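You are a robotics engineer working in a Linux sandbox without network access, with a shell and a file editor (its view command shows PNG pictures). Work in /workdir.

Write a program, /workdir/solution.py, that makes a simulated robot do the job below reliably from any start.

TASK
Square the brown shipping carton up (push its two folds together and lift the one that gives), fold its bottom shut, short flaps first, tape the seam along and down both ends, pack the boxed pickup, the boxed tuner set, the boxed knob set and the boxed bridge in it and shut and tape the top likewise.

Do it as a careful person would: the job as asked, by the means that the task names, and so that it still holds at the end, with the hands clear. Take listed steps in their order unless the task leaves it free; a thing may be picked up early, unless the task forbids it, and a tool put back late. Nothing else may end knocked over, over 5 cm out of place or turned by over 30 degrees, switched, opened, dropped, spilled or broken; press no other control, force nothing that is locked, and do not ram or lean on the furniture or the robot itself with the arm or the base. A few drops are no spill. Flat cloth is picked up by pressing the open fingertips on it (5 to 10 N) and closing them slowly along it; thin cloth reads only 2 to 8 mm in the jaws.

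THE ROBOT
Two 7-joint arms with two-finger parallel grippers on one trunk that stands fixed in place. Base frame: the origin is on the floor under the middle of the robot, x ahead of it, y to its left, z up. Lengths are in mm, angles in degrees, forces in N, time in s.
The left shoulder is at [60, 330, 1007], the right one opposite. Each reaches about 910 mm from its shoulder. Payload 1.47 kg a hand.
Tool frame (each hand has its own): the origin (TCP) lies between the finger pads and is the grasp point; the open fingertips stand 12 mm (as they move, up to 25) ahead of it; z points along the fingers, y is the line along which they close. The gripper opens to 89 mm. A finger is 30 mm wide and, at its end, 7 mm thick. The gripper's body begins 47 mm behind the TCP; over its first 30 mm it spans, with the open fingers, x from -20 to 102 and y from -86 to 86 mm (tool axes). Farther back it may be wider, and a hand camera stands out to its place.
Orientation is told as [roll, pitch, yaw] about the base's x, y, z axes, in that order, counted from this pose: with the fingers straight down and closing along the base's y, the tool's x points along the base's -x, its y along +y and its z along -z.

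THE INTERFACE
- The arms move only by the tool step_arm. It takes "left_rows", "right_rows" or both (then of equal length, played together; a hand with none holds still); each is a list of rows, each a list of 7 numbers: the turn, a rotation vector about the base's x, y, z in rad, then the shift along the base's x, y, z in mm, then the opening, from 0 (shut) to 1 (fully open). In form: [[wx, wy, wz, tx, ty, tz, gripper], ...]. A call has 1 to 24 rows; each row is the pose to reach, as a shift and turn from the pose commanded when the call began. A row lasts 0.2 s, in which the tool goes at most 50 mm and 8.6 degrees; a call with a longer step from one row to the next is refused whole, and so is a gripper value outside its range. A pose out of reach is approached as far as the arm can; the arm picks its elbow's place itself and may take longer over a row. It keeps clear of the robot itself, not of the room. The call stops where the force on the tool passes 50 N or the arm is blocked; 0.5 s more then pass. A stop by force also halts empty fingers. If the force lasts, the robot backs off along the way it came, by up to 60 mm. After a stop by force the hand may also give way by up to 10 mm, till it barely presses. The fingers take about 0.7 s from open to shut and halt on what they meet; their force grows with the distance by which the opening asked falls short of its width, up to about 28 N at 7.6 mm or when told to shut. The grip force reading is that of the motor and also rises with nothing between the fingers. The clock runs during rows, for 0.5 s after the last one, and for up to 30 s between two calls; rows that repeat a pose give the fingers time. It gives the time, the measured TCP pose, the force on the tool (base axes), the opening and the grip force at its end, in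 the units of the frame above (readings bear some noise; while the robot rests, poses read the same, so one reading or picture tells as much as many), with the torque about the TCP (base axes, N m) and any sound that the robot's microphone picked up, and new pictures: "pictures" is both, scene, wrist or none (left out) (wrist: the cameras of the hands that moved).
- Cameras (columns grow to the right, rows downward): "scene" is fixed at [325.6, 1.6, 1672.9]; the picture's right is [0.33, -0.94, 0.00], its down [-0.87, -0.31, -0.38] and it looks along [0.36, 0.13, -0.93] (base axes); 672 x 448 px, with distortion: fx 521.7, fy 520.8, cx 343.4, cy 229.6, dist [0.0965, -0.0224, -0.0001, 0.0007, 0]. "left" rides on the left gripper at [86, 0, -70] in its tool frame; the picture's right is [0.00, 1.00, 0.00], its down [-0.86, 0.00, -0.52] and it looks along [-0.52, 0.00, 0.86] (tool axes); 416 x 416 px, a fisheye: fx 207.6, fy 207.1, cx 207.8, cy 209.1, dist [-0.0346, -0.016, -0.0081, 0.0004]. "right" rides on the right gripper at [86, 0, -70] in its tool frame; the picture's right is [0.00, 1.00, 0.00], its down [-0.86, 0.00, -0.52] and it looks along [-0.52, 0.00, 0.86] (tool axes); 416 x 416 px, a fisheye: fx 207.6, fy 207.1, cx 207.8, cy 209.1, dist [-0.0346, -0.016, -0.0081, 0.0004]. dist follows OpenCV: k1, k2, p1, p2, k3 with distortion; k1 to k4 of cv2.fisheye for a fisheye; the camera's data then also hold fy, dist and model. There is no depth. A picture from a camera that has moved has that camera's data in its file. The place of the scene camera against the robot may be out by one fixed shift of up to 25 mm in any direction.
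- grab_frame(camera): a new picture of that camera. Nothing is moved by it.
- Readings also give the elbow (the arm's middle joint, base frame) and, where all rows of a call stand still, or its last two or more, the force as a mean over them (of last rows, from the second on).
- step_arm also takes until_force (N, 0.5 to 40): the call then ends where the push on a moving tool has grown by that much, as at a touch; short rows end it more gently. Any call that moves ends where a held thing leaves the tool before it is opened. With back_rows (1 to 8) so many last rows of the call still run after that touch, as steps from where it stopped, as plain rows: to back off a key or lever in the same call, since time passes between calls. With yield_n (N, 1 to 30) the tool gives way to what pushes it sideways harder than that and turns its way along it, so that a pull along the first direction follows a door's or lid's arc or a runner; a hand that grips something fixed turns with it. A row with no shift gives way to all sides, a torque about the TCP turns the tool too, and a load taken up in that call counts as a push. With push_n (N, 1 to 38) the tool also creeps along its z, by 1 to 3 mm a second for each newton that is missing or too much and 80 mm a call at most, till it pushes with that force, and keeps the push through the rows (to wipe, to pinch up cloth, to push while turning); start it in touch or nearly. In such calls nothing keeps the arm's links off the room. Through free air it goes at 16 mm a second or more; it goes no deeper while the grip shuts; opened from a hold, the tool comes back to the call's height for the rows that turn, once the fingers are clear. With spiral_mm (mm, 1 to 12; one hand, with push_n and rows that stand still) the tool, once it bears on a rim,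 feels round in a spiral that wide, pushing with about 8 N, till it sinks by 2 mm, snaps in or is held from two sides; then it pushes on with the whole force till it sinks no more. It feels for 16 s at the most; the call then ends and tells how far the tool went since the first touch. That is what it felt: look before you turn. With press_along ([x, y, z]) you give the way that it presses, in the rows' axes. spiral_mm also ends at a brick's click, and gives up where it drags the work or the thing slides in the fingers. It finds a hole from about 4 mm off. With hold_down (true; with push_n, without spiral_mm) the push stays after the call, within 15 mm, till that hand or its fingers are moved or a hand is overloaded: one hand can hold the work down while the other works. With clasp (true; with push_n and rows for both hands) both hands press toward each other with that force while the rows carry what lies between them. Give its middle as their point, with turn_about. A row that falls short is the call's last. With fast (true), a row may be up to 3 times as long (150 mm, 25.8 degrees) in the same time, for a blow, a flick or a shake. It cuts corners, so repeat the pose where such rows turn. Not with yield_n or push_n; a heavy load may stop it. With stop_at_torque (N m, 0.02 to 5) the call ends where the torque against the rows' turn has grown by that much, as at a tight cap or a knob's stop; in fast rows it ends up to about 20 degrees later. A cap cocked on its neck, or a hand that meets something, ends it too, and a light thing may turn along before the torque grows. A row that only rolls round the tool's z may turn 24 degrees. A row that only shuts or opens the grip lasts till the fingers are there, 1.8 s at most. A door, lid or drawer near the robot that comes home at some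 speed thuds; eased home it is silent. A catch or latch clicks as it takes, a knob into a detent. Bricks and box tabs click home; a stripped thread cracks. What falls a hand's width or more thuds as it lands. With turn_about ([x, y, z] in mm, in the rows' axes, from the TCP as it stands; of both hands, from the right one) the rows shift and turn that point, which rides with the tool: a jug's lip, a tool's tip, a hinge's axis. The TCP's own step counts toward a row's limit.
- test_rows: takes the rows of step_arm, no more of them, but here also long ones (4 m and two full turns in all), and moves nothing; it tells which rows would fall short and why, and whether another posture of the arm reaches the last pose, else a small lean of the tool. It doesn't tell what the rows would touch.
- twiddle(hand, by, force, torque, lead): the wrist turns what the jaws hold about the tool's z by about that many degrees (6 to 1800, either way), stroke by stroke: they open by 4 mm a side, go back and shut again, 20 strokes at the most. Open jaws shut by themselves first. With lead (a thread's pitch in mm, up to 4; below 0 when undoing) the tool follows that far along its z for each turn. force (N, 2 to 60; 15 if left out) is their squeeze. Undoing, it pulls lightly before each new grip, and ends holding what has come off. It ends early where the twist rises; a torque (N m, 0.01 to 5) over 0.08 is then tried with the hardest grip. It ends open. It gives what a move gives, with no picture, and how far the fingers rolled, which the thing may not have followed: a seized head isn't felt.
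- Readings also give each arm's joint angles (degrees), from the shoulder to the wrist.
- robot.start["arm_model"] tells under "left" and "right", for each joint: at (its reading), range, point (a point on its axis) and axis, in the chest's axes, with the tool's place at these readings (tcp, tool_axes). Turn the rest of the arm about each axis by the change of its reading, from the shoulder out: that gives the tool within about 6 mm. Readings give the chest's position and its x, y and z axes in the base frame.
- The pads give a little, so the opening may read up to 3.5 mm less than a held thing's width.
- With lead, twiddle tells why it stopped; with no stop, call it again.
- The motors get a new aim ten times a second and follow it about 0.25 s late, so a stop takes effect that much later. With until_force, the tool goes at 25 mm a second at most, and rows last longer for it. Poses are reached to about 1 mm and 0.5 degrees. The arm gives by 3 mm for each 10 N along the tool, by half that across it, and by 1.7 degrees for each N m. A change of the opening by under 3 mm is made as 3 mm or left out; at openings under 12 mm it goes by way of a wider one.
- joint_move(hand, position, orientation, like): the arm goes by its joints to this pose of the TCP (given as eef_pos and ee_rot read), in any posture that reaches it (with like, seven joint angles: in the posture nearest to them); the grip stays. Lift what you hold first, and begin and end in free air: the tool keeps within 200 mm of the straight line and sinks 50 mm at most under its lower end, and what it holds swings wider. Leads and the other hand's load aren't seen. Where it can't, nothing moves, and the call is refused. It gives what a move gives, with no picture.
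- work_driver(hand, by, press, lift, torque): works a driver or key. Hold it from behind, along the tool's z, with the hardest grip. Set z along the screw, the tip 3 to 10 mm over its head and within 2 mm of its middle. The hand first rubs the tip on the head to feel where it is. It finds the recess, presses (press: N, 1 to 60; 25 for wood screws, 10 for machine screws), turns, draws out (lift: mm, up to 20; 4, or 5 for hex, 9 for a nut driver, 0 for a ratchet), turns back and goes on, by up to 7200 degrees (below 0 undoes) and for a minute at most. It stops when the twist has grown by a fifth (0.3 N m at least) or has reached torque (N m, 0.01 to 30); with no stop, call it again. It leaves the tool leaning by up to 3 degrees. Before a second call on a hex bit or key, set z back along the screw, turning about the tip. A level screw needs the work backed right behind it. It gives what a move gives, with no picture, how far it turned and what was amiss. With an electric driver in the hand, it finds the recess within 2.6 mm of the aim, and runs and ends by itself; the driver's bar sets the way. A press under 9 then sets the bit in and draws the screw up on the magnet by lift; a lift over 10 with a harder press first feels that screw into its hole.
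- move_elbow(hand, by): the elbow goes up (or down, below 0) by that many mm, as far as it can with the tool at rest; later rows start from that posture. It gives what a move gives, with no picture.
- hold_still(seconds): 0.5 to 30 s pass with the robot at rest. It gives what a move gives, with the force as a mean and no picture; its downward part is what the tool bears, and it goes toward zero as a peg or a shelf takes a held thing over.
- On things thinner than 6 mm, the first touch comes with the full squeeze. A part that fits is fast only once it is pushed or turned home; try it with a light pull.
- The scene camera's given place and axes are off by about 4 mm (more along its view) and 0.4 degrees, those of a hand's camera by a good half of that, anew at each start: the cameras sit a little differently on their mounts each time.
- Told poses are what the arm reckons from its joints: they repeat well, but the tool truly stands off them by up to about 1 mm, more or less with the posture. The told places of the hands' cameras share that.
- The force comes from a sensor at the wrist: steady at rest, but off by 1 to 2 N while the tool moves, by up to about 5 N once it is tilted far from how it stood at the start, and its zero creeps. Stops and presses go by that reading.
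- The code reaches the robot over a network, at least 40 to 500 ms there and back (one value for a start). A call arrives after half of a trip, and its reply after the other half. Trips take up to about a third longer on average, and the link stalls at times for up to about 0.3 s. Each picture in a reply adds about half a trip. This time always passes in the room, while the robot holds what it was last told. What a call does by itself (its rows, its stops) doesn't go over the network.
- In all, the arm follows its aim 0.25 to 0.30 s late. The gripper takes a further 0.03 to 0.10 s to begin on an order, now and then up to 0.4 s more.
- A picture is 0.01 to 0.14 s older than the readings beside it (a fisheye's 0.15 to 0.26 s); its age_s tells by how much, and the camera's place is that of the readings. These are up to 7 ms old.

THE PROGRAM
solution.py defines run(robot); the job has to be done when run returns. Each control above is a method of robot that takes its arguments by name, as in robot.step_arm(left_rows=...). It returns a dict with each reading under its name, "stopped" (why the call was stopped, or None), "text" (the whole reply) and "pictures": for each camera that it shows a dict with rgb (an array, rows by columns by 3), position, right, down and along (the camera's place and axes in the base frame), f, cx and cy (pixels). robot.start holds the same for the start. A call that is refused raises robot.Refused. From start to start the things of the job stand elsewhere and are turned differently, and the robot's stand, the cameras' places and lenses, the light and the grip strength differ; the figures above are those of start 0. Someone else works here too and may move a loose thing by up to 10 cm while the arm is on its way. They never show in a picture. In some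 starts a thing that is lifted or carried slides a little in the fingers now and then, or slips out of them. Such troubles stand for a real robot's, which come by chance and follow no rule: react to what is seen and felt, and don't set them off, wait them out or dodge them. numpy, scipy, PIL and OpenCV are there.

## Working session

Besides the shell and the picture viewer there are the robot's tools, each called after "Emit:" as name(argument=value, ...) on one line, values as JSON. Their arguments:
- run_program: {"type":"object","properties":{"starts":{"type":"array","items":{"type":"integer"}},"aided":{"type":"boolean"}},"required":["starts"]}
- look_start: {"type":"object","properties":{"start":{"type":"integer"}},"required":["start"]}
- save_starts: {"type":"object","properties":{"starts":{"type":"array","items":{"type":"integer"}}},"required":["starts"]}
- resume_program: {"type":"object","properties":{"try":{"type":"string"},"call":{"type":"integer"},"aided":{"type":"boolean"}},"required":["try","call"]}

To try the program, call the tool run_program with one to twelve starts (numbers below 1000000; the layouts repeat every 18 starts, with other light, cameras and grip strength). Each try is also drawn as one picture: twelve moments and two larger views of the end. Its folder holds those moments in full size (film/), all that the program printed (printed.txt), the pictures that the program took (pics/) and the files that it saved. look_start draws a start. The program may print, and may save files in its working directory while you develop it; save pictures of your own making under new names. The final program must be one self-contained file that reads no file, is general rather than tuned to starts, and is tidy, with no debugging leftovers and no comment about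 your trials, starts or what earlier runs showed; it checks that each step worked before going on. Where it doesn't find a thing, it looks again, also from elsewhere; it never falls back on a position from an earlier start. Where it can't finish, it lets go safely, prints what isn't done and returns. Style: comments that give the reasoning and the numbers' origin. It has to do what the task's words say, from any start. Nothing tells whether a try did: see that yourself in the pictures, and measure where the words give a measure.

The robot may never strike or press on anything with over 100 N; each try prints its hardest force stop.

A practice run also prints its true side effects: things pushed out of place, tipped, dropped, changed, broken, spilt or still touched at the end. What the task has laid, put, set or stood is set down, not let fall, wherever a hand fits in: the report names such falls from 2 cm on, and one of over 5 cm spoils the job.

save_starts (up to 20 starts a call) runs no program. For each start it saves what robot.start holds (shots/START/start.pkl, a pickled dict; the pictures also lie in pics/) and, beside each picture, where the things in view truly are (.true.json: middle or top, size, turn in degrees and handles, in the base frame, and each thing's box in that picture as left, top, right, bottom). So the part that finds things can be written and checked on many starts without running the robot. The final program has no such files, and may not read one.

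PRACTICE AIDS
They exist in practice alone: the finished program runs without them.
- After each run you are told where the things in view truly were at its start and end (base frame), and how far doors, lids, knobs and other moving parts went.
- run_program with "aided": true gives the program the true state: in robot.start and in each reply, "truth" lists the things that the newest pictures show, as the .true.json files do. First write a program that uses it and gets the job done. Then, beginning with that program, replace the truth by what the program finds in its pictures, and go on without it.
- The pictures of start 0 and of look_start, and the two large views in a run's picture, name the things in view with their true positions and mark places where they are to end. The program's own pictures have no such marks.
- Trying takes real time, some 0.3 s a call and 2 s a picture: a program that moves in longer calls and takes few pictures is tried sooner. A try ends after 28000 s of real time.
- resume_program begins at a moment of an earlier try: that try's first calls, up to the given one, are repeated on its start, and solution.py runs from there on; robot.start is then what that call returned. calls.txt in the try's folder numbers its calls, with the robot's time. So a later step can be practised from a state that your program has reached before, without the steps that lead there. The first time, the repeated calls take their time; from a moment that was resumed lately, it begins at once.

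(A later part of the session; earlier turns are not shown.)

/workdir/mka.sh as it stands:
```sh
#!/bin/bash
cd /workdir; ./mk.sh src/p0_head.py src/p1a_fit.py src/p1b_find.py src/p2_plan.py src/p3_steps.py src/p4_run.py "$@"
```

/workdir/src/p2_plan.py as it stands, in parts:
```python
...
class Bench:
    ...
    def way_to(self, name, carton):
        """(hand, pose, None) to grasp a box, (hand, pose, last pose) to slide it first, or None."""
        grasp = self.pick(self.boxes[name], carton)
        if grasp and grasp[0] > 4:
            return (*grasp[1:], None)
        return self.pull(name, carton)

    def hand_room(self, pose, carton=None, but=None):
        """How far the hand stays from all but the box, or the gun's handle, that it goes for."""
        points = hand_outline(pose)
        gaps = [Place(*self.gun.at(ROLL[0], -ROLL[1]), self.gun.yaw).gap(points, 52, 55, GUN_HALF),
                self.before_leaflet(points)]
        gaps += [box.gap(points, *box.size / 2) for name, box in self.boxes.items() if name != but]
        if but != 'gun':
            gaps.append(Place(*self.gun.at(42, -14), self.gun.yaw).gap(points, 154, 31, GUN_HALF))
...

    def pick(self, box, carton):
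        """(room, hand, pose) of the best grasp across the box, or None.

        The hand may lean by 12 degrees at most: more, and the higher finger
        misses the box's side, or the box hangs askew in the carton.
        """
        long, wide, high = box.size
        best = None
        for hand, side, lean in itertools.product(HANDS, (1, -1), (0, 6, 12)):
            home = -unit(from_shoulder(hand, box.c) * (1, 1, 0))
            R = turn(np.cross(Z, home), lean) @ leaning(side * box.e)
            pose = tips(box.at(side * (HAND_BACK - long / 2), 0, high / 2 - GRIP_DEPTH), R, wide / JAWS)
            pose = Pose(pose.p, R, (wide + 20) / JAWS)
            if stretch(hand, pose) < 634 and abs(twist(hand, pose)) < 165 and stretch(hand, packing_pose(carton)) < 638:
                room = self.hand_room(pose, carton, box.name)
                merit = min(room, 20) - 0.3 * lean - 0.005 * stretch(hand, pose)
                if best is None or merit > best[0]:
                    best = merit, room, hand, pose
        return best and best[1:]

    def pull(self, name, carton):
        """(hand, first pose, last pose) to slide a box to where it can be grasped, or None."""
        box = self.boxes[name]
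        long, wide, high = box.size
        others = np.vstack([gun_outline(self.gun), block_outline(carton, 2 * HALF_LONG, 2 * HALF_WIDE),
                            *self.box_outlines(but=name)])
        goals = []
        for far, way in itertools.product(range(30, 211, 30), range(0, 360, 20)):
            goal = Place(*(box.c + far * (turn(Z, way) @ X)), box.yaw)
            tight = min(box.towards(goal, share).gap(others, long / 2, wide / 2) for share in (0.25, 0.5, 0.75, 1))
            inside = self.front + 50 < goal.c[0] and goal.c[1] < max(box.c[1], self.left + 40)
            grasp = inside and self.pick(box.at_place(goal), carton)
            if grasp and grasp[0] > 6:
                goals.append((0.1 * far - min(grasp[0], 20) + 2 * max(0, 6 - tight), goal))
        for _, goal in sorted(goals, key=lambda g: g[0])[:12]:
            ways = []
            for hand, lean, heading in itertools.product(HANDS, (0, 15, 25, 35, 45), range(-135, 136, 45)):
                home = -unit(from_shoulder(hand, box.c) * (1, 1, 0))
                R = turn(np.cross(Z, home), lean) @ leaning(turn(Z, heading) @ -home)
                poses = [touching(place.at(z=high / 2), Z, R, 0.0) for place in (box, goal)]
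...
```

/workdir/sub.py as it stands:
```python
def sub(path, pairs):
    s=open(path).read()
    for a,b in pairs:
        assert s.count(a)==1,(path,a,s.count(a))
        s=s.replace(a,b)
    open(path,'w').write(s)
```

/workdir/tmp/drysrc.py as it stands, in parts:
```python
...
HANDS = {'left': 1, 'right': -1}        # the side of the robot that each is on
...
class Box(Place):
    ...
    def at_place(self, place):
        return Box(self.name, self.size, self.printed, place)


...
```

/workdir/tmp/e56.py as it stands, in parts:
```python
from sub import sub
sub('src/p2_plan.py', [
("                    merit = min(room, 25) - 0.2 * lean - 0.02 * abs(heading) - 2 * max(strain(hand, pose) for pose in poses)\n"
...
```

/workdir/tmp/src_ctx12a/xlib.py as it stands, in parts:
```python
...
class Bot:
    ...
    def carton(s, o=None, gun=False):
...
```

```bash
cd /workdir && cat src/p0_head.py
```

```text
"""Set up a shipping carton, tape its bottom, pack four boxes and tape its top.

Lengths are in mm, angles in degrees and forces in N, all in the base frame.
A carton's own axes are e (along the seam, away from the robot) and u (across
it, to the left). Sizes of the carton, the gun, the boxes and the hand were
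measured on the things themselves; where they stand is always taken from
pictures.
"""
import itertools
import math
import re
from collections import namedtuple
from functools import partial

import cv2
import numpy as np
from scipy import ndimage
from scipy.spatial.transform import Rotation

X, Y, Z = np.eye(3)
HANDS = {'left': 1, 'right': -1}        # the side of the robot that each is on
OTHER = {'left': 'right', 'right': 'left'}
TABLE = 740.0

# The carton. Flaps hinge on the middle of the 3.5 mm board.
BOARD = 3.5
HALF_LONG, HALF_WIDE, HALF_HIGH = 108.75, 78.25, 50.5   # outside of the walls
LONG_HINGE, LONG_RISE, LONG_FLAP = 76.5, 51.0, 75.0
SHORT_HINGE, SHORT_RISE, SHORT_FLAP = 107.0, 47.0, 77.0
LID = LONG_RISE + BOARD / 2             # middle of the walls to a shut end
ON_FLAPS = TABLE + LONG_RISE + LONG_FLAP    # height of that middle, bottom up
UPRIGHT = TABLE + LID                       # and standing on the taped bottom
FLOOR = TABLE + 7.5                         # two layers of flaps
FLAT_DEEP, FLAT_WIDE = 126.0, 180.0         # half sizes when it lies flat

# The boxes in the order of packing: size, and the end of the carton they go to.
# Two stacks of equal height (64 mm) leave the most room under the short flaps.
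BOXES = {'pickup': ((90, 52, 36), -1), 'tuner set': ((100, 50, 34), 1),
         'knob set': ((75, 45, 30), 1), 'bridge': ((88, 48, 28), -1)}

# The gun, in the axes of the hand that holds it (x to its tip, y to the
# roller's side, z across it), from the grip just behind the roll.
GUN_HALF = 29.0
ROLLER, ROLLER_RADIUS = np.array([183.5, 33.5, 0.0]), 12.0
ROLL, ROLL_RADIUS = np.array([79.5, -26.5, 0.0]), 55.0
HUB = ROLL - 25.5 * Z                   # the middle of the roll's face that the camera sees
HANDLE_END, HANDLE_HALF = -112.0, 12.0


class Trouble(Exception):
    """A step didn't work; the message says what was seen or felt."""


class FellShort(Trouble):
    """An arm didn't reach its pose, though nothing was in its way."""


class Dropped(Trouble):
    """A held thing left the fingers."""

    def __init__(self, message, where):
        super().__init__(message)
        self.where = where


# ------------------------------------------------------------------ geometry

def sin(degrees):
    return math.sin(math.radians(degrees))


def cos(degrees):
    return math.cos(math.radians(degrees))


def wrap(degrees, period=360):
    return (degrees + period / 2) % period - period / 2


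def bearing(v):
    return math.degrees(math.atan2(v[1], v[0]))


def norm(v):
    return float(np.linalg.norm(v))


def unit(v):
    return np.asarray(v, float) / norm(v)


def turn(axis, degrees):
    return Rotation.from_rotvec(unit(axis) * math.radians(degrees)).as_matrix()


def rotation_vector(R):
    return Rotation.from_matrix(R).as_rotvec()


def axes(z, x):
    """The orientation with this z axis and its x as near to `x` as can be."""
    z = unit(z)
    x = unit(x - z * (x @ z))
    return np.column_stack([x, np.cross(z, x), z])


class Place:
    """Where a thing stands on the table: its middle and its turn about z."""

    def __init__(self, x, y, z, yaw):
        self.c, self.yaw = np.array([x, y, z], float), float(yaw)
        self.e = np.array([cos(yaw), sin(yaw), 0.0])
        self.u = np.cross(Z, self.e)
        self.R = np.column_stack([self.e, self.u, Z])

    def __repr__(self):
        return '(%.0f, %.0f) turned %.0f' % (*self.c[:2], self.yaw)

    def at(self, e=0.0, u=0.0, z=0.0):
        return self.c + self.R @ (e, u, z)

    def raised(self, z):
        return Place(*self.c[:2], z, self.yaw)

    def towards(self, other, share):
        return Place(*(self.c + share * (other.c - self.c)), self.yaw + share * (other.yaw - self.yaw))

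    def off(self, other):
        """About how far its corners lie from those at the other place."""
        return norm((self.c - other.c)[:2]) + abs(wrap(self.yaw - other.yaw, 180))

    def corners(self, *half):
        return self.c + np.array(list(itertools.product(*((-h, h) for h in half)))) @ self.R.T

    def gap(self, points, *half):
        """Least distance of the points from a block here (below 0: inside)."""
        over = np.abs((points - self.c) @ self.R)[:, :len(half)] - half
        outside = np.linalg.norm(np.maximum(over, 0), axis=1)
        return float((outside + np.minimum(over.max(axis=1), 0)).min())


class Box(Place):
    """One of the boxes as it rests: its size along e, u and z, and whether its printed top is up."""

    def __init__(self, name, size, printed, place):
        super().__init__(*place.c, place.yaw)
        self.name, self.size, self.printed = name, np.array(size, float), printed

    def at_place(self, place):
        return Box(self.name, self.size, self.printed, place)


# ------------------------------------------------------------------ the hand

Pose = namedtuple('Pose', 'p R grip', defaults=[None])     # grip None: as it is
JAWS = 89.0
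PAD = 15.0      # half the width of a finger


def tip_length(grip):
    """The fingertips swing forward as the jaws close."""
    return float(np.interp(grip, [0, 0.35, 0.7, 1], [25, 24.5, 21.5, 12]))


def leaning(camera_side, lean=0.0, up=Z):
    """Fingers against `up`, the wrist leaning over to the camera's side."""
    side = unit(camera_side)
    return axes(-cos(lean) * up - sin(lean) * side, side)


def tips(point, R, grip, edge=0.0):
    """The fingers' ends at `point`; `edge` picks a place across their width."""
    return Pose(point - R @ (edge, 0, tip_length(grip)), R, grip)


def touching(point, normal, R, grip):
    """The foremost edge of the fingers on the plane through `point`."""
    ahead = PAD * abs(normal @ R[:, 0]) + (JAWS / 2 * grip + 7) * abs(normal @ R[:, 1])
    return tips(point + ahead * normal, R, grip)


def shifted(pose, by, grip=None):
    return Pose(pose.p + by, pose.R, pose.grip if grip is None else grip)


def moved_with(pose, old, new):
    """A pose planned for a thing at `old`, for the same thing at `new`."""
    R = turn(Z, wrap(new.yaw - old.yaw, 180))
    return Pose(new.c + R @ (pose.p - old.c), R @ pose.R, pose.grip)


def hand_outline(pose):
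    """Points on the outside of the hand and the wrist."""
    w = pose.grip * JAWS
    rings = [(15, w / 2 + 7, tip_length(pose.grip)), (15, w / 2 + 13, -15), (8, 52 + 0.42 * w, -50),
             (30, 54, -50), (34, 54, -105), (37, 54, -160), (42, 42, -205), (48, 48, -250)]
    points = [(i * x, j * y, z) for x, y, z in rings for i in (-1, 0, 1) for j in (-1, 0, 1)]
    camera = itertools.product((75, 110), (-13, 13), (-63, -97))
    plug = itertools.product((-58,), (-15, 15), (-80, -118))
    return pose.p + np.array([*points, *camera, *plug]) @ pose.R.T


def from_shoulder(hand, point):
    return point - (60, 330 * HANDS[hand], 1007)


def stretch(hand, pose):
    """Distance from the shoulder to the wrist; the straight arm makes 649.

    The wrist lies 247 behind the TCP and 76 to the side, which the arm turns
    to the shoulder (both from the arm's model).
    """
    z = pose.R[:, 2]
    v = from_shoulder(hand, pose.p - 247 * z)
    return math.hypot(v @ z, norm(np.cross(v, z)) - 76)


def within_reach(hand, pose):
    """The pose, drawn towards the shoulder as far as the reach needs."""
    home = -unit(from_shoulder(hand, pose.p) * (1, 1, 0))
    while stretch(hand, pose) > 632:
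        pose = shifted(pose, 5 * home)
    return pose


def posture(hand, pose):
    """The joint angles that give a pose with the elbow straight up.

    From the arm's model: upper arm and forearm are 297.7 and 351.2 long and
    cranked by 10.2 and 12.7 degrees. The side to which the wrist's offset points
    depends on the forearm's direction, so a few rounds are needed.
    """
    side, x, z = HANDS[hand], pose.R[:, 0], pose.R[:, 2]
    flange = from_shoulder(hand, pose.p - 247 * z)
    forearm = unit(flange) - 0.7 * Z
    for _ in range(4):
        offset = unit(forearm - z * (forearm @ z))
        wrist = flange - 76 * offset
        reach, out = min(max(norm(wrist), 60), 648), unit(wrist * (1, 1, 0))
        at_shoulder, at_wrist = (math.degrees(math.acos((a * a + reach ** 2 - b * b) / (2 * a * reach)))
                                 for a, b in ((297.7, 351.2), (351.2, 297.7)))
        shoulder = bearing((wrist[2], wrist @ out)) - at_shoulder - 10.2
        elbow = at_shoulder + at_wrist + 22.9
        forearm = sin(shoulder + elbow) * out + cos(shoulder + elbow) * Z
    across = np.array([-out[1], out[0], 0])
    under = cos(shoulder + elbow) * out - sin(shoulder + elbow) * Z
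    return [-side * bearing(out), shoulder, 0, elbow, -side * bearing((z @ under, z @ across)),
            math.degrees(math.acos(np.clip(forearm @ z, -1, 1))), side * bearing((x @ offset, pose.R[:, 1] @ offset))]


def strain(hand, pose):
    """Degrees by which a pose comes near the joints' limits or the wrist's singularity."""
    _, shoulder, _, elbow, roll, bend, spin = posture(hand, pose)
    return sum(max(0, over) for over in (-50 - shoulder, elbow - 168, abs(roll) - 155, 16 - bend, abs(spin) - 160,
                                         (stretch(hand, pose) - 610) / 2))


def twist(hand, pose):
    """The camera's side seen from the shoulder: the last joint's angle (limit 175)."""
    return wrap(bearing(pose.R[:, 0]) - bearing(from_shoulder(hand, pose.p)))


class Arms:
    """Turns lists of poses into rows, and keeps track of what was commanded."""

    def __init__(self, robot):
        self.robot, self.now = robot, robot.start
        self.heard = ''
        self.holding = dict.fromkeys(HANDS)     # the name of what each hand holds,
        self.shut_to = dict.fromkeys(HANDS)     # and the width that it read
        self.clasping = False
        self.sent = {h: self.pose(h) for h in HANDS}
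        self.aim = dict(self.sent)      # differs from `sent` only after a stop

    def pose(self, hand):
        turned = Rotation.from_euler('xyz', self.now[hand + '_ee_rot'], degrees=True).as_matrix()
        return Pose(np.array(self.now[hand + '_eef_pos'], float), turned @ np.diag([-1.0, 1.0, -1.0]),
                    min(1.0, self.width(hand) / JAWS))

    def force(self, hand):
        return np.array(self.now[hand + '_ft_force'], float)

    def width(self, hand):
        return self.now[hand + '_grip_width']

    def _call(self, control, **args):
        try:
            self.now = control(**args)
        except self.robot.Refused as refusal:
            raise Trouble('refused: %s' % refusal) from refusal

    def _rows(self, ways, mm, degrees):
        """Even steps along the ways; both hands reach each of their poses together."""
        last = {h: self.sent[h] for h in ways}
        rows = []
        for i in range(max(map(len, ways.values()))):
            goal = {h: way[min(i, len(way) - 1)] for h, way in ways.items()}
            goal = {h: Pose(g.p, g.R, last[h].grip if g.grip is None else g.grip) for h, g in goal.items()}
            spin = {h: rotation_vector(goal[h].R @ last[h].R.T) for h in ways}
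            count = max(1, *(math.ceil(max(norm(goal[h].p - last[h].p) / mm,
                                           math.degrees(norm(spin[h])) / degrees)) for h in ways))
            for share in np.arange(1, count + 1) / count:
                rows.append({h: Pose(last[h].p + share * (goal[h].p - last[h].p),
                                     Rotation.from_rotvec(share * spin[h]).as_matrix() @ last[h].R,
                                     goal[h].grip) for h in ways})
            last = goal
        return rows

    def _send(self, rows, until):
        args = {h + '_rows': [[*map(float, rotation_vector(row[h].R @ self.sent[h].R.T)),
                               *map(float, row[h].p - self.sent[h].p), float(row[h].grip)]
                              for row in rows] for h in rows[0]}
        if until:
            args['until_force'] = until
        before = {h: self.pose(h) for h in HANDS}
        self._call(self.robot.step_arm, **args)
        self.heard += ' '.join(re.findall(r'heard:.*', self.now['text']))
        stopped = self.now['stopped']
        row = re.search(r'row (\d+)', stopped or '')
        done = min(int(row.group(1)), len(rows)) if row else len(rows)
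        for h, pose in rows[done - 1].items():
            self.sent[h] = self.aim[h] = pose
        if stopped:
            # A stop sets the command of both hands to where they then were.
            for h in HANDS:
                there = self.pose(h) if h in rows[0] else before[h]
                self.sent[h] = Pose(there.p, there.R, self.sent[h].grip)
                if h in rows[0]:
                    self.aim[h] = self.sent[h]
        return stopped, done

    def move(self, mm=40, degrees=8, until=None, **ways):
        """Move the named hands through their poses, `mm` and `degrees` a row.

        With `until`, a push of that many N ends the move; tells if it did.
        """
        ways = {h: [way] if isinstance(way, Pose) else way for h, way in ways.items()}
        self.heard = ''
        rows = self._rows(ways, mm, degrees) if ways else []
        while rows:
            stopped, done = self._send(rows[:24], until)
            self._check_held(stopped or '')
            if stopped:
                self._restore([h for h in HANDS if h not in ways])
                if until and 'as was asked' in stopped:
                    return True
                if 'left the tool' not in stopped:
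                    raise Trouble(stopped)
                # That stop also comes when an empty hand just ends a push.
                rows = self._rows({h: [row[h] for row in rows[done - 1:]] for h in ways}, max(mm, 10), degrees)
            else:
                self._check_reached(ways)
                rows = rows[done:]
        return False

    def _restore(self, hands):
        """Give a hand that was bearing on something its push back after a stop."""
        for h in hands:
            if norm(self.aim[h].p - self.sent[h].p) > 1.5:
                self._send(self._rows({h: [self.aim[h]]}, 10, 4), None)

    def _check_held(self, stopped):
        for h, thing in self.holding.items():
            if thing and ('left the tool' in stopped and h + ' hand' in stopped or self.width(h) < self.shut_to[h] - 2.5):
                self.holding[h] = None
                raise Dropped('the %s left the %s hand' % (thing, h), self.pose(h).p)

    def _check_reached(self, hands):
        for h in hands:
            pose = self.pose(h)
            # The arm gives by 0.6 mm for each N at the most.
            if norm(pose.p - self.sent[h].p) > 5 + 0.9 * norm(self.force(h)):
                self.sent[h] = self.aim[h] = Pose(pose.p, pose.R, self.sent[h].grip)
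                raise FellShort('the %s hand fell short of its pose' % h)

    def both(self, way, **options):
        """Move both hands alike; `way` gives the poses for side 1 (left) or -1."""
        return self.move(**{h: way(side) for h, side in HANDS.items()}, **options)

    def grip(self, hand, grip):
        self.move(**{hand: shifted(self.aim[hand], 0, grip)})
        self.shut_to[hand] = self.width(hand)

    def swing(self, hand, goal):
        """The way to `goal` within reach, turning the wrist round the side that its joint allows."""
        start, way = self.aim[hand], []
        turned = twist(hand, goal) - twist(hand, start)
        count = math.ceil(max(abs(turned) / 31, norm(goal.p - start.p) / 155))
        for share in np.arange(1, count) / max(count, 1):
            p = start.p + share * (goal.p - start.p)
            heading = twist(hand, start) + share * turned + bearing(from_shoulder(hand, p))
            z = start.R[:, 2] + share * (goal.R[:, 2] - start.R[:, 2])
            way.append(within_reach(hand, Pose(p, axes(z, turn(Z, heading) @ X), goal.grip)))
        return way + [goal]

    def elbow_up(self, hand):
        """Undo the drift of the posture, which rows alone let grow, at the pose held."""
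        pose = self.aim[hand]
        if np.abs(np.subtract(self.now[hand + '_joint angles'], posture(hand, pose))).max() > 25:
            self.joint_move(hand, pose)

    def joint_move(self, hand, pose):
        angles = Rotation.from_matrix(pose.R @ np.diag([-1.0, 1.0, -1.0])).as_euler('xyz', degrees=True)
        self._call(self.robot.joint_move, hand=hand, position=pose.p.tolist(), orientation=angles.tolist(),
                   like=[float(a) for a in posture(hand, pose)])
        self.sent[hand] = self.aim[hand] = self.pose(hand)._replace(grip=self.sent[hand].grip)
```

```bash
cd /workdir && ./py tmp/t53.py; cat runs/054_start107/printed.txt | head -30; grep -n "grasp_box" -A3 runs/054_start107/moves.txt | cut -c1-220 | head -70
```

```text
139 grasps
across 12 044_start0 tuner set l along 0 52/24 52/24 
across 12 054_start108 tuner set l along 0 52/21 52/22 
across 12 051_start17 tuner set l along -1 52/20 52/21 
across 12 054_start107 tuner set l along 0 51/27 51/27 
across 12 054_start105 knob set r along -3 46/17 46/17 
across 12 053_start8 knob set l along -3 47/22 46/22 
across 12 046_start5 knob set r along -3 47/18 47/19 
across 11 053_start26 knob set l along -3 47/20 47/20 
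across 11 053_start41 knob set r along -3 47/24 47/24 
across 11 053_start34 tuner set l along -4 52/22 52/22 
across 11 044_start15 knob set r along -3 46/23 46/22 
across 11 051_start16 tuner set l along -3 52/19 52/18 
across 11 053_start41 bridge r along -5 50/27 50/27 
across 11 053_start34 knob set r along -5 47/17 47/17 
across 11 046_start5 bridge r along -5 50/16 50/16 DROP
across 11 051_start17 bridge r along -5 50/17 50/16 
across 11 051_start16 knob set r along -5 46/16 46/17 
across 11 054_start107 bridge r along -5 49/28 49/27 
across 10 046_start6 tuner set r along 7 51/23 51/22 
across 10 054_start101 knob set r along 7 46/19 46/19 
across 10 046_start10 tuner set l along 7 52/16 52/16 
across 9 044_start11 knob set r along 8 46/22 46/22 
across 9 054_start102 bridge r along -8 49/17 49/16 
across 9 046_start12 bridge r along -8 50/19 50/18 
across 9 054_start107 knob set l along 8 46/21 40/0 DROP
across 9 054_start107 knob set l along 8 46/21 39/0 DROP
across 9 054_start107 knob set l along 8 46/18 38/0 DROP
across 9 053_start26 bridge r along -8 49/17 49/17 
across 9 053_start8 bridge r along -8 49/21 49/20 
across 9 051_start7 tuner set l along -8 51/20 51/17 
across 9 051_start17 knob set l along 9 46/16 46/16 DROP
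across 8 046_start5 tuner set l along -9 51/18 51/18 
across 8 046_start4 tuner set r along -9 51/17 51/16 
across 7 054_start107 knob set l along 9 46/17 46/18 
across 7 053_start22 tuner set r along -10 51/25 51/24 
across 7 046_start1 knob set l along 9 46/26 46/27 
across 6 051_start16 bridge r along 0 48/17 48/16 
across 6 053_start34 bridge r along 0 48/17 48/16 
across 6 053_start6 pickup l along -1 52/22 52/23 
across 6 053_start24 pickup l along -1 52/17 52/16 
across 6 046_start5 bridge r along -2 49/16 49/16 
across 5 051_start3 tuner set l along 1 50/26 50/26 
across 5 046_start5 bridge r along -2 48/16 42/0 
across 5 051_start7 knob set r along -3 45/16 45/16 
across 5 053_start24 tuner set r along 3 50/16 50/16 
across 5 054_start102 knob set l along -4 45/15 45/14 
across 5 046_start6 tuner set r along 3 50/23 45/0 
across 5 054_start100 tuner set l along 3 50/16 50/16 
across 5 046_start12 knob set l along -3 46/14 46/14 
across 5 054_start101 tuner set l along -11 50/16 50/17 
across 5 044_start11 tuner set l along -11 50/17 50/18 
across 4 051_start3 bridge r along -4 48/23 48/23 
[429] Trying to pack the knob set: the knob set left the left hand.
[452] Trying to pack the knob set: the knob set left the left hand.
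[477] Trying to pack the knob set: the knob set left the left hand.
114:296.4 grasp_box:1582 |l 655 262 783 F -0.1 0.0 -0.2 w72/0 q 22 39 -18 96 16 48 78  
115:297.9 grasp_box:1584 |l 655 262 784 F -0.2 -0.3 -0.2 w51/18 q 22 39 -18 96 16 48 78  
116:300.6 grasp_box:1590 |l 655 262 999 F -0.2 0.0 -1.9 w51/18 q 22 26 -21 78 10 77 82  
117-303.5 stow:2006 |l 522 33 1000 F -0.6 0.2 -2.0 w51/18 q 36 14 -4 94 1 72 40  
118-305.6 set_box:1633 |l 524 33 974 F -0.7 -0.3 -1.9 w51/18 q 36 15 -4 96 1 68 40  
119-311.7 set_box:1634 |l 523 33 840 F -0.2 0.2 -1.8 w51/18 q 35 24 -3 108 2 49 40  
--
139:351.4 grasp_box:1582 |l 800 186 782 F -0.3 -0.4 0.1 w70/0 q 17 65 -13 51 15 54 86  
140:353.2 grasp_box:1584 |l 800 186 782 F 0.0 0.6 1.3 w51/27 q 17 65 -13 51 15 54 86  
141:356.8 grasp_box:1590 |l 761 193 999 F -0.7 0.0 -2.0 w51/27 q 20 45 -19 51 14 74 86  
142-362.3 stow:2006 |l 651 93 999 F -0.2 0.2 -1.9 w51/27 q 16 30 8 73 -5 73 -54  
143-366.2 stow:2006 |l 579 26 1000 F -0.2 0.0 -2.0 w51/27 q 10 28 28 77 -13 78 -148  
144-368.4 set_box:1633 |l 580 27 972 F -0.6 -0.3 -1.7 w51/27 q 10 28 28 81 -13 74 -147  
--
174:432.7 grasp_box:1582 |l 786 137 777 F -0.6 -0.1 -0.3 w65/0 q 18 64 -6 54 8 51 42  
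175:434.6 grasp_box:1584 |l 786 137 779 F -1.0 -0.2 2.7 w46/21 q 18 63 -6 54 8 51 42  
176:437.6 grasp_box:1590 |l 752 146 1000 F -0.5 -0.1 -0.3 w40/0 q 18 45 -7 50 6 73 43 thud stopped in row 10 (left hand): the held thing left the tool; the commanded 
177-440.7 travel:1747 |l 520 200 1060 F -0.6 -0.1 -0.5 w89/0 q 30 -0 -14 102 -0 78 106 |r 520 -201 1060 F 0.0 0.0 0.3 w89/0 q 24 -1 -8 102 -0 78 106  
178-444.7 park:1972 |r 466 -195 1022 F -0.6 -0.8 0.7 w89/0 q 22 -15 -12 126 18 64 99  
179-447.8 fetch:1988 |l 747 125 1002 F -0.7 -0.2 -0.4 w65/0 q 19 45 -6 50 5 73 43  
--
183:455.8 grasp_box:1582 |l 767 119 778 F -0.8 -0.1 0.0 w65/0 q 19 59 -5 62 6 47 42  
184:457.8 grasp_box:1584 |l 767 119 778 F -0.7 -0.1 -0.1 w46/18 q 19 59 -5 62 6 47 42  
185:459.3 grasp_box:1590 |l 764 120 854 F -0.4 0.2 -0.7 w38/0 q 19 52 -5 61 6 55 42  stopped in row 4 (left hand): the held thing left the tool; the commanded p
186-460.8 let_go:1731 |l 759 122 878 F -0.7 -0.2 0.1 w38/0 q 20 50 -5 62 5 56 42  
187-462.3 rise:1741 |l 760 122 959 F -0.9 0.0 0.0 w38/0 q 19 48 -5 51 5 69 43  
188-465.5 travel:1747 |l 521 200 1060 F -0.7 -0.1 -0.3 w89/0 q 30 -0 -14 102 0 78 106 |r 520 -200 1060 F -0.2 -0.3 0.4 w89/0 q 23 -0 -7 102 0 78 106  
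--
194:480.9 grasp_box:1582 |l 768 119 778 F -0.4 -0.3 0.2 w65/0 q 19 59 -4 62 6 47 42  
195:482.7 grasp_box:1584 |l 768 119 778 F -1.0 -0.1 0.1 w46/21 q 19 59 -4 62 6 47 42  
196:485.6 grasp_box:1590 |l 748 126 1001 F -0.4 -0.1 -0.1 w39/0 q 19 45 -5 50 4 73 43 thud stopped in row 10 (left hand): the held thing left the tool; the commanded 
197-488.2 travel:1747 |l 520 200 1060 F -0.8 0.3 -0.3 w89/0 q 28 -0 -13 102 -0 78 106 |r 520 -200 1060 F -0.2 0.2 0.8 w89/0 q 22 -0 -6 102 -0 78 106  
198-492.2 park:1972 |r 467 -193 1022 F -0.3 -0.2 0.3 w89/0 q 20 -15 -10 126 19 64 99  
199-495.1 fetch:1988 |l 741 109 1000 F -0.4 0.0 -0.2 w65/0 q 20 44 -4 51 3 73 36  
--
203:503.4 grasp_box:1582 |l 767 98 778 F -0.5 0.0 -0.1 w65/0 q 19 61 -2 58 4 49 34  
204:505.4 grasp_box:1584 |l 767 98 779 F -0.6 -0.2 -0.1 w46/17 q 19 61 -2 58 4 49 34  
205:508.1 grasp_box:1590 |l 738 107 1000 F -0.4 -0.3 -1.1 w46/18 q 19 44 -3 52 3 72 34  
206-514.4 stow:2006 |l 605 38 1000 F -0.7 0.2 -0.9 w45/17 q 9 30 28 74 -14 77 -120  
207-515.9 stow:2006 |l 581 27 1000 F -0.4 -0.1 -0.8 w45/17 q 6 29 33 76 -16 78 -146  
208-518.1 set_box:1633 |l 583 27 969 F -0.8 -0.2 -0.5 w45/16 q 6 30 33 80 -16 74 -146  
--
231:574.2 grasp_box:1582 |r 783 -115 776 F -0.8 -0.2 0.8 w68/0 q 10 66 13 51 -16 53 -107  
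232:576.1 grasp_box:1584 |r 783 -115 776 F -0.9 -0.2 0.8 w49/28 q 10 66 13 51 -16 53 -107  
233:578.9 grasp_box:1590 |r 744 -126 1001 F -0.6 -0.4 -0.1 w49/27 q 10 44 14 52 -11 73 -109  
234-583.2 stow:2006 |r 521 32 1000 F -0.1 -0.2 -0.8 w49/27 q 38 22 -0 82 -0 76 44  
235-585.4 set_box:1633 |r 519 32 968 F -0.4 0.0 -0.5 w49/27 q 38 22 0 87 -0 70 44  
236-591.4 set_box:1634 |r 519 32 835 F 0.0 -0.3 -0.6 w49/27 q 38 30 0 98 -0 52 44  
```

```bash
cd /workdir && for r in 044 046 051 053 054; do for d in runs/${r}_*; do echo -n "$(basename $d):$(grep -c 'slide_box:15[67]' $d/moves.txt)/$(grep 'slide_box' $d/moves.txt | awk '{print $2}' | sort | uniq -c | sort -n | tail -1 | awk '{print $1}') "; done; echo; done; cat runs/0{44,46,51,53,54}_*/printed.txt | grep -i "trying\|stopped" | sed 's/^\[[0-9]*\] //' | sort | uniq -c | sort -rn; cat dry.py | head -120; cat dry2.sh
```

```text
044_start0:0/8 044_start11:0/2 044_start15:0/ 044_start4:0/ 044_start9:0/ 
046_start1:0/ 046_start10:0/ 046_start12:0/ 046_start2:0/ 046_start4:0/ 046_start5:0/10 046_start6:0/ 046_start9:0/ 
051_start13:0/ 051_start14:0/ 051_start16:6/3 051_start17:15/6 051_start3:0/ 051_start6:0/ 051_start7:10/4 051_start8:0/ 
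053_start22:0/ 053_start24:0/ 053_start26:10/5 053_start34:6/3 053_start41:23/11 053_start49:0/ 053_start6:0/ 053_start8:14/6 
054_start100:0/ 054_start101:10/4 054_start102:10/4 054_start105:0/ 054_start107:20/8 054_start108:16/7 054_start109:0/ 054_start110:0/ 
     12 Trying to square the carton up: not to be seen: carton.
      4 Trying to pack the knob set: the knob set left the left hand.
      3 Trying to square the carton up: the carton is not to be seen as it should stand.
      3 Trying to pack the knob set: the knob set is no longer where it was.
      2 Trying to tape the top: the gun has slid in the jaws.
      2 Trying to pack the tuner set: the tuner set is no longer where it was.
      2 Trying to pack the knob set: the right hand fell short of its pose.
      2 Trying to pack the bridge: the bridge left the right hand.
      2 Stopped: five tries to square the carton up failed. Not done: square the carton up; fold the short bottom flaps; fold the long bottom flaps; tape the bottom; turn the carton over; pack the pickup; pack the tuner set; pack the knob set; pack the bridge; fold the short top flaps; fold the long top flaps; tape the top; put the gun back.
      1 Trying to tape the top: the right hand fell short of its pose.
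      1 Trying to tape the top: no tape came off the roll.
      1 Trying to tape the bottom: the gun has slid in the jaws.
      1 Trying to square the carton up: stopped in row 8 (right hand): the force on the tool passed its limit at 54 N (the readings are from after the stop); the commanded pose is now the measured one.
      1 Trying to square the carton up: stopped in row 6 (left hand): the force on the tool passed its limit at 51 N (the readings are from after the stop); the commanded pose is now the measured one.
      1 Trying to square the carton up: stopped in row 4 (right hand): the force on the tool passed its limit at 50 N (the readings are from after the stop); the commanded pose is now the measured one.
      1 Trying to pack the tuner set: the tuner set left the right hand.
      1 Trying to pack the pickup: the pickup is no longer where it was.
      1 Trying to pack the bridge: the bridge is no longer where it was.
      1 Stopped: the left hand fell short of its pose. Not done: tape the top; put the gun back.
      1 Stopped: not to be seen: bridge, knob set. Not done: square the carton up; fold the short bottom flaps; fold the long bottom flaps; tape the bottom; put the gun back; turn the carton over; pack the pickup; pack the tuner set; pack the knob set; pack the bridge; fold the short top flaps; fold the long top flaps; tape the top; put the gun back.
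      1 Stopped: five tries to square the carton up failed. Not done: square the carton up; fold the short bottom flaps; fold the long bottom flaps; tape the bottom; put the gun back; turn the carton over; pack the pickup; pack the tuner set; pack the knob set; pack the bridge; fold the short top flaps; fold the long top flaps; tape the top; put the gun back.
"""kinematic dry run of the sources with nominal eyes"""
import sys, types, numpy as np, math, os, json, glob
import ik, lay, arms_gap
from scipy.spatial.transform import Rotation as Rot
S=types.ModuleType('S'); SRC=''.join(open('src/'+f+'.py').read() for f in 'p0_head p1a_fit p1b_find p2_plan p3_steps p4_run'.split())
open('tmp/drysrc.py','w').write(SRC); exec(compile(SRC,'tmp/drysrc.py','exec'),S.__dict__)
GAP=15; H=('left','right'); D=np.diag([-1.,1,-1]); CN='brown shipping carton'
def track(h,q,p,R):
    for k in range(12):
        p0,R0,P,W,J=ik.jac(h,q); e=np.r_[(p-p0)/1000,ik.rv(R@R0.T)]
        if np.abs(e).max()<2e-4: break
        dq=J.T@np.linalg.solve(J@J.T+1e-4*np.eye(6),e); dq*=min(1,.06/np.abs(dq).max()); q=np.clip(q+dq,np.maximum(ik.LO,[-9,-9,-9,.4,-9,-9,-9]),ik.HI)
    return q
class Fake:
    class Refused(Exception): pass
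    def __init__(s):
        s.q={'left':np.radians([73.8,-21.9,-61.1,114.5,-19.6,77.2,-160.9]),'right':np.radians([46.2,-15.1,-8.1,115.7,-2.1,79.2,-141.1])}
        s.cmd={h:ik.fk(h,s.q[h])[:2] for h in H}; s.g={h:1 for h in H}; s.t=0; s.start=s.o(); s.worst={}; s.calls=0
    def o(s):
        o=dict(time=s.t,stopped=None,text='heard: rip snap',heard='rip snap')
        for h in H:
            p,R=s.cmd[h]
            o.update({h+'_eef_pos':p,h+'_ee_rot':Rot.from_matrix(R@D).as_euler('xyz',degrees=True),h+'_ft_force':[0,0,0],h+'_grip_width':max(22,89*s.g[h]+3*(38<89*s.g[h]<47)),h+'_grip_force':20,h+'_joint angles':np.degrees(s.q[h])})
        return o
    def where(s):
        f=sys._getframe(2)
        while f.f_code.co_name in ('move','both','grip','through','_restore','_send','_call','<lambda>','rise','travel','approach'): f=f.f_back
        return f'{f.f_code.co_name}:{f.f_lineno}'
    def step_arm(s,until_force=None,**kw):
        w=s.where(); s.calls+=1; c0=dict(s.cmd); n=len(next(iter(kw.values())))
        for i in range(n):
            for h in H:
                if h+'_rows' not in kw: continue
                r=kw[h+'_rows'][i]; p,R=c0[h][0]+r[3:6],Rot.from_rotvec(r[:3]).as_matrix()@c0[h][1]
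                assert np.linalg.norm(p-s.cmd[h][0])<=50 and np.degrees(np.linalg.norm(ik.rv(R@s.cmd[h][1].T)))<8.6 and 0<=r[6]<=1,(w,r)
                st=S.stretch(h,S.Pose(p,R))
                if st>636: s.worst[(w,h[0],'stretch')]=max(s.worst.get((w,h[0],'stretch'),(0,)),(round(st),))
                q=track(h,s.q[h],p,R); err=np.linalg.norm(ik.fk(h,q)[0]-p); jump=np.degrees(np.abs(q-s.q[h]).max())
                Q=np.degrees(q); m=np.minimum(Q-np.degrees(ik.LO),np.degrees(ik.HI)-Q); m[3]=min(m[3],Q[3]-25)
                if m.min()<6 or err>1 or jump>36:
                    k=(w,h[0]); v=(round(m.min()),f'j{m.argmin()+1}',round(err),round(jump),Q.round().astype(int).tolist())
                    if k not in s.worst or v<s.worst[k]: s.worst[k]=v
                if os.environ.get('V','~') in w: print(w,h[0],p.round(),Q.round(),round(st),round(err))
                s.q[h]=q; s.cmd[h]=p,R; s.g[h]=r[6]
            if i%2==0:
                P=[S.hand_outline(S.Pose(*s.cmd[h],s.g[h])) for h in H]; d=np.linalg.norm(P[0][:,None]-P[1],axis=2).min()
                if d<16: s.worst[(w,'hands')]=min(s.worst.get((w,'hands'),(99,)),(round(d),))
                g=arms_gap.gap(s.q['left'],s.q['right'])
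                if g[0]<GAP: s.worst[(w,'arms')]=min(s.worst.get((w,'arms'),(99,)),g)
                b=s.job and s.job.bench
                if b and b.gun and w.split(':')[0] in('quarter_turn','turn_over','slide_carton','square_up','fold_short_flaps','fold','crease','look','hold_shut','square','slide_flat','park','taped'):
                    for h,pts in zip(H,P):
                        G={'gun':S.Place(*b.gun.at(78,26),0).gap(pts,50,50,29),'gun2':b.gun.gap(pts,150,14,20),'table':pts[18:,2].min()-740}
                        for nm,pl in b.boxes.items(): G[nm]=pl.gap(pts,*pl.size/2)
                        for nm,g in G.items():
                            if g<8: s.worst[(w,h[0],nm)]=min(s.worst.get((w,h[0],nm),(99,)),(round(g),))
        s.t+=.5+.2*n
        return s.o()
    def joint_move(s,hand,position,orientation,like):
        p,R=np.array(position),Rot.from_euler('xyz',orientation,degrees=True).as_matrix()@D
        s.q[hand]=ik.track(hand,np.radians(like),[(p,R)],n=6); s.cmd[hand]=p,R; s.t+=2
        return s.o()
def layout(n):
    T=lay.layout(n)
    for f in glob.glob(f'runs/*_start{n}/views.jsonl'):
        for l in list(open(f))[:5]:
            for t in json.loads(l)['truth']: T.setdefault(t['name'],t)
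    return T
O=dict(S.__dict__)
def go(n,moved=None,drops=()):
    T=layout(n)
    if 'wound copper coil' not in T or 'red tape gun' not in T or any('boxed '+k not in T for k in S.BOXES): print(n,'incomplete'); return
    S.__dict__.update(O); W={}
    t=T[CN+' back wall']; v=-S.unit(t['axis']); c=np.array(t['centre'])+75*np.cross(S.Z,v); W['flat']=S.Place(c[0],c[1],740,S.bearing(v))
    t=T['red tape gun']; W['gun']=S.Place(*(np.array(t['centre'])+S.turn(S.Z,t['yaw'])@(-42,-17,0))[:2],769,t['yaw'])
    for k in S.BOXES: t=T['boxed '+k]; W[k]=S.Box(k,S.BOXES[k][0],True,S.Place(*t['centre'],t['yaw']))
    coil=T['wound copper coil']['centre']; mat=S.Place(coil[0]-40,coil[1]-500,740,0)
    class E:
        def __init__(s,*a): pass
        view=views=lambda s,*a:[0,0]
        calibrate=lambda s,h:0
        gun_seat=lambda s,last:S.Pose(2*S.Z,np.eye(3))
    S.Eyes=E; S.press=lambda *a,**k:0.
    S.find_mat=lambda v:mat; S.find_leaflet=lambda v,m:S.Place(max(mat.c[0]+265,*(W[k].c[0]+70 for k in S.BOXES)),0,740,0)
    S.find_flat=lambda *a:W['flat']; S.find_gun=lambda *a:W['gun']; S.find_box=lambda v,a,k,*x,**y:W[k]
    S.find_carton=lambda v,last,st:(S.Place(*last.c,last.yaw),st[-1] if len(st)!=2 or st[-1] is S.SHUT else st[0])
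    S.flap_angle=lambda v,c,a,k:50 if sys._getframe(2).f_code.co_name=='creased' else 0
    S.tape_shows=lambda *a:True; S.fit_box=lambda v,g,*a:(g,1)
    def slide_flat(arms,flat,goal): O['slide_flat'](arms,flat,goal); print('    flat',flat,'->',goal); W['flat']=S.Place(*goal.c,goal.yaw+(180 if W['flat'].e[0]<0 else 0))
    def slide_box(arms,hand,a,b):
        O['slide_box'](arms,hand,a,b); k=min(S.BOXES,key=lambda k:np.linalg.norm(W[k].c-a.p)); W[k]=W[k].at_place(S.Place(*(W[k].c+b.p-a.p),W[k].yaw)); print('    pull',k,hand,(b.p-a.p).round())
    def slide_carton(arms,a,b): O['slide_carton'](arms,a,b); print('    shift',a,b)
    S.slide_flat,S.slide_box,S.slide_carton=slide_flat,slide_box,slide_carton
    r=Fake(); print('#### start',n)
    class J(O['Job']):
        def __init__(s,rb): super().__init__(rb); rb.job=s
        def pack(s,name):
            if moved and name==moved[0]: W[name]=W[name].at_place(S.Place(*(W[name].c+(*moved[1],0)),W[name].yaw)); moved[0]=None
            super().pack(name)
    S.Job=J; drops=list(drops)
    class G(O['Gun']):
        def lift_off(s):
            super().lift_off()
            if drops:
                d=drops.pop(0); print('    drop',d)
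                if d=='slid': s.seat=S.Pose(85*S.X,np.eye(3)); raise S.Trouble('slid')
                W['gun']=S.Place(d[1],d[2],769,d[3]); s.arms.holding['right']=None; raise S.Dropped('dropped',W['gun'].c)
        def relay(s,grasp,a,b):
            print('    relay',a,b,round(S.math.degrees(S.math.acos(-grasp.R[2,2])))); super().relay(grasp,a,b); W['gun']=b
        def put_back(s): super().put_back(); W['gun']=s.home
    S.Gun=G
    S.run(r)
    print('    site',r.job.site,'time',round(r.t),'calls',r.calls)
    for k,v in r.worst.items(): print('    !',*k,*v)
if __name__=='__main__':
    for n in map(int,sys.argv[1:]): go(n)
#!/bin/bash
cd /workdir; (./py dry.py 0 2 3 4 6 1 5 8 12 > tmp/d1.txt 2>&1 &  ./py dry.py 7 9 10 11 13 16 14 15 17 > tmp/d2.txt 2>&1; wait); cat tmp/d1.txt tmp/d2.txt | cut -c1-170
```

```bash
cd /workdir && cp -r src tmp/src_ctx13a && ./dry2.sh > tmp/dry_before.txt; cat > tmp/x1.py <<'EOF'
from sub import sub
sub('src/p2_plan.py',[
('''        """(hand, pose, None) to grasp a box, (hand, pose, last pose) to slide it first, or None."""
        grasp = self.pick(self.boxes[name], carton)
        if grasp and grasp[0] > 4:
            return (*grasp[1:], None)
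        return self.pull(name, carton)
''','''        """(hand, pose, None) to grasp a box, (hand, pose, last pose) to slide it first, or None.

        Leaning jaws reach farther, but hold a box by its edges only. So it is rather
        slid to where they can be upright, if its way there is free. Over 12 degrees,
        the higher finger would miss the box's side.
        """
        for leans, least_gap in (((0,), 6), ((0, 6, 12), -math.inf)):
            grasp = self.pick(self.boxes[name], carton, leans)
            way = (*grasp[1:], None) if grasp and grasp[0] > 4 else self.pull(name, carton, leans, least_gap)
            if way:
                return way
        return None
'''),
('''    def pick(self, box, carton):
        """(room, hand, pose) of the best grasp across the box, or None.

        The hand may lean by 12 degrees at most: more, and the higher finger
        misses the box's side, or the box hangs askew in the carton.
        """
''','''    def pick(self, box, carton, leans):
        """(room, hand, pose) of the best grasp across the box, or None."""
'''),
("itertools.product(HANDS, (1, -1), (0, 6, 12)):","itertools.product(HANDS, (1, -1), leans):"),
("    def pull(self, name, carton):","    def pull(self, name, carton, leans, least_gap):"),
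("grasp = inside and self.pick(box.at_place(goal), carton)","grasp = inside and tight > least_gap and self.pick(box.at_place(goal), carton, leans)"),
])
EOF
./py tmp/x1.py; time ./dry2.sh > tmp/dry_after.txt; grep -v '!' tmp/dry_before.txt | grep -v flat > tmp/b.txt;  grep -v '!' tmp/dry_after.txt | grep -v flat > tmp/a.txt; diff -y -W 170 tmp/b.txt tmp/a.txt; diff <(grep '!' tmp/dry_before.txt | sed 's/:[0-9]*//' | cut -d' ' -f6-8 | sort | uniq -c) <(grep '!' tmp/dry_after.txt | sed 's/:[0-9]*//' | cut -d' ' -f6-8 | sort | uniq -c)
```

```text
#### start 0										#### start 0
    pull tuner set left [-15.  26.   0.]					    |	    pull tuner set left [-69.  58.   0.]
    pull bridge right [-56. -21.   0.]						    |	    pull bridge right [-113.  -41.    0.]
    site (550, 60) turned -6 time 496 calls 244					    |	    site (550, 60) turned -6 time 498 calls 244
#### start 2										#### start 2
    site (530, -80) turned 0 time 479 calls 234						    site (530, -80) turned 0 time 479 calls 234
#### start 3										#### start 3
    shift (410, 110) turned 0 (500, 70) turned -6					    shift (410, 110) turned 0 (500, 70) turned -6
    site (410, 110) turned 0 time 483 calls 234					    |	    site (410, 110) turned 0 time 479 calls 233
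#### start 4										#### start 4
    site (500, 40) turned -6 time 487 calls 236					    |	    pull tuner set right [-60.   0.   0.]
										    >	    site (500, 40) turned -6 time 502 calls 243
#### start 6										#### start 6
    site (480, -20) turned -12 time 488 calls 237				    |	    pull pickup left [-5. 30.  0.]
										    >	    pull tuner set right [-30.   0.   0.]
										    >	    site (480, -20) turned -12 time 508 calls 250
#### start 1										#### start 1
    site (500, 40) turned -6 time 485 calls 235					    |	    pull knob set left [ 5. 30.  0.]
										    >	    site (500, 40) turned -6 time 494 calls 242
#### start 5										#### start 5
    pull tuner set right [-90. 156.   0.]					    |	    pull tuner set left [-138.  116.    0.]
    pull knob set right [-15.  26.   0.]					    |	    pull knob set right [-85. -31.   0.]
    site (550, -50) turned -6 time 492 calls 242				    |	    pull bridge right [-30.   0.   0.]
										    >	    site (550, -50) turned -6 time 494 calls 247
#### start 8										#### start 8
    pull knob set left [-30.  52.   0.]						    |	    pull knob set right [-85. -31.   0.]
    site (500, 40) turned -6 time 478 calls 235					    |	    pull bridge right [-56.  21.   0.]
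										    >	    site (500, 40) turned -6 time 500 calls 243
#### start 12										#### start 12
    site (490, -20) turned -12 time 464 calls 232				    |	    pull tuner set left [-28.  10.   0.]
										    >	    pull knob set left [ 5. 30.  0.]
										    >	    pull bridge right [-56.  21.   0.]
										    >	    site (490, -20) turned -12 time 498 calls 252
#### start 7										#### start 7
    pull tuner set left [-10.  59.   0.]					    |	    pull tuner set right [-92. -77.   0.]
    site (500, 40) turned -6 time 486 calls 240					    |	    pull knob set right [-28.  10.   0.]
										    >	    pull bridge right [-46.  39.   0.]
										    >	    site (500, 40) turned -6 time 507 calls 253
#### start 9										#### start 9
    site (490, 40) turned -6 time 456 calls 221						    site (490, 40) turned -6 time 456 calls 221
#### start 10										#### start 10
    site (490, 60) turned -6 time 469 calls 233					    |	    pull tuner set right [-28.  10.   0.]
										    >	    site (490, 60) turned -6 time 487 calls 242
#### start 11										#### start 11
    pull knob set right [-23.  19.   0.]					    |	    pull tuner set left [-46.  39.   0.]
    site (500, -20) turned -12 time 476 calls 240				    |	    pull knob set right [-56. -21.   0.]
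										    >	    site (500, -20) turned -12 time 485 calls 246
#### start 13										#### start 13
    site (450, 70) turned -6 time 468 calls 227						    site (450, 70) turned -6 time 468 calls 227
#### start 16										#### start 16
    pull tuner set left [-21. 118.   0.]					    |	    pull tuner set right [-75. 130.   0.]
    site (550, -50) turned -6 time 488 calls 241				    |	    pull knob set right [-56.  21.   0.]
										    >	    pull bridge right [-15.  26.   0.]
										    >	    site (550, -50) turned -6 time 513 calls 257
#### start 14										#### start 14
    site (450, 100) turned -6 time 497 calls 238				    |	    pull knob set left [-23.  19.   0.]
										    >	    site (450, 100) turned -6 time 511 calls 246
15 incomplete										15 incomplete
#### start 17										#### start 17
    pull tuner set left [-5. 30.  0.]						    |	    pull tuner set left [-56.  21.   0.]
    pull knob set left [-21. 118.   0.]						    |	    pull knob set left [-90. 156.   0.]
    site (550, 30) turned -6 time 500 calls 248					    |	    pull bridge right [-56. -21.   0.]
										    >	    site (550, 30) turned -6 time 508 calls 254
1,2c1,4
<       2 grasp_box l stretch
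<       2 lift_off r 5
---
>       1 fold_short_flaps l 6
>       5 grasp_box l stretch
>       4 grasp_box r stretch
>       1 lift_off r 6
5,6c7,8
<       5 tape r 4
<       2 tape r 5
---
>       1 tape r 4
>       6 tape r 5
real	1m15.252s
user	2m5.043s
sys	0m0.110s
```

```bash
cd /workdir && grep '!\|####' tmp/dry_after.txt | grep -v "tape:\|lift_off" | cut -c1-150; ./mka.sh src/p9_dev.py; cat src/p9_dev.py | head -5
```

```text
#### start 0
#### start 2
#### start 3
#### start 4
#### start 6
    ! fold_short_flaps:1314 l 6 j4 0 6 [36, -58, 14, 175, -29, 27, 57]
#### start 1
#### start 5
    ! grasp_box:1593 r stretch 638
#### start 8
    ! square:1844 r gun 6
    ! square_up:1202 r gun 6
#### start 12
    ! grasp_box:1593 l stretch 638
#### start 7
    ! grasp_box:1593 r stretch 637
#### start 9
    ! grasp_box:1593 l stretch 637
#### start 10
    ! grasp_box:1593 l stretch 638
#### start 11
    ! grasp_box:1593 r stretch 638
#### start 13
#### start 16
    ! grasp_box:1593 r stretch 638
#### start 14
    ! grasp_box:1593 l stretch 638
#### start 17
    ! square:1844 r gun 6
    ! square_up:1202 r gun 6
    ! grasp_box:1593 l stretch 639
built


# ---- dev only: logs against the truth
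import json, sys, time as _time
CN = 'brown shipping carton'
```

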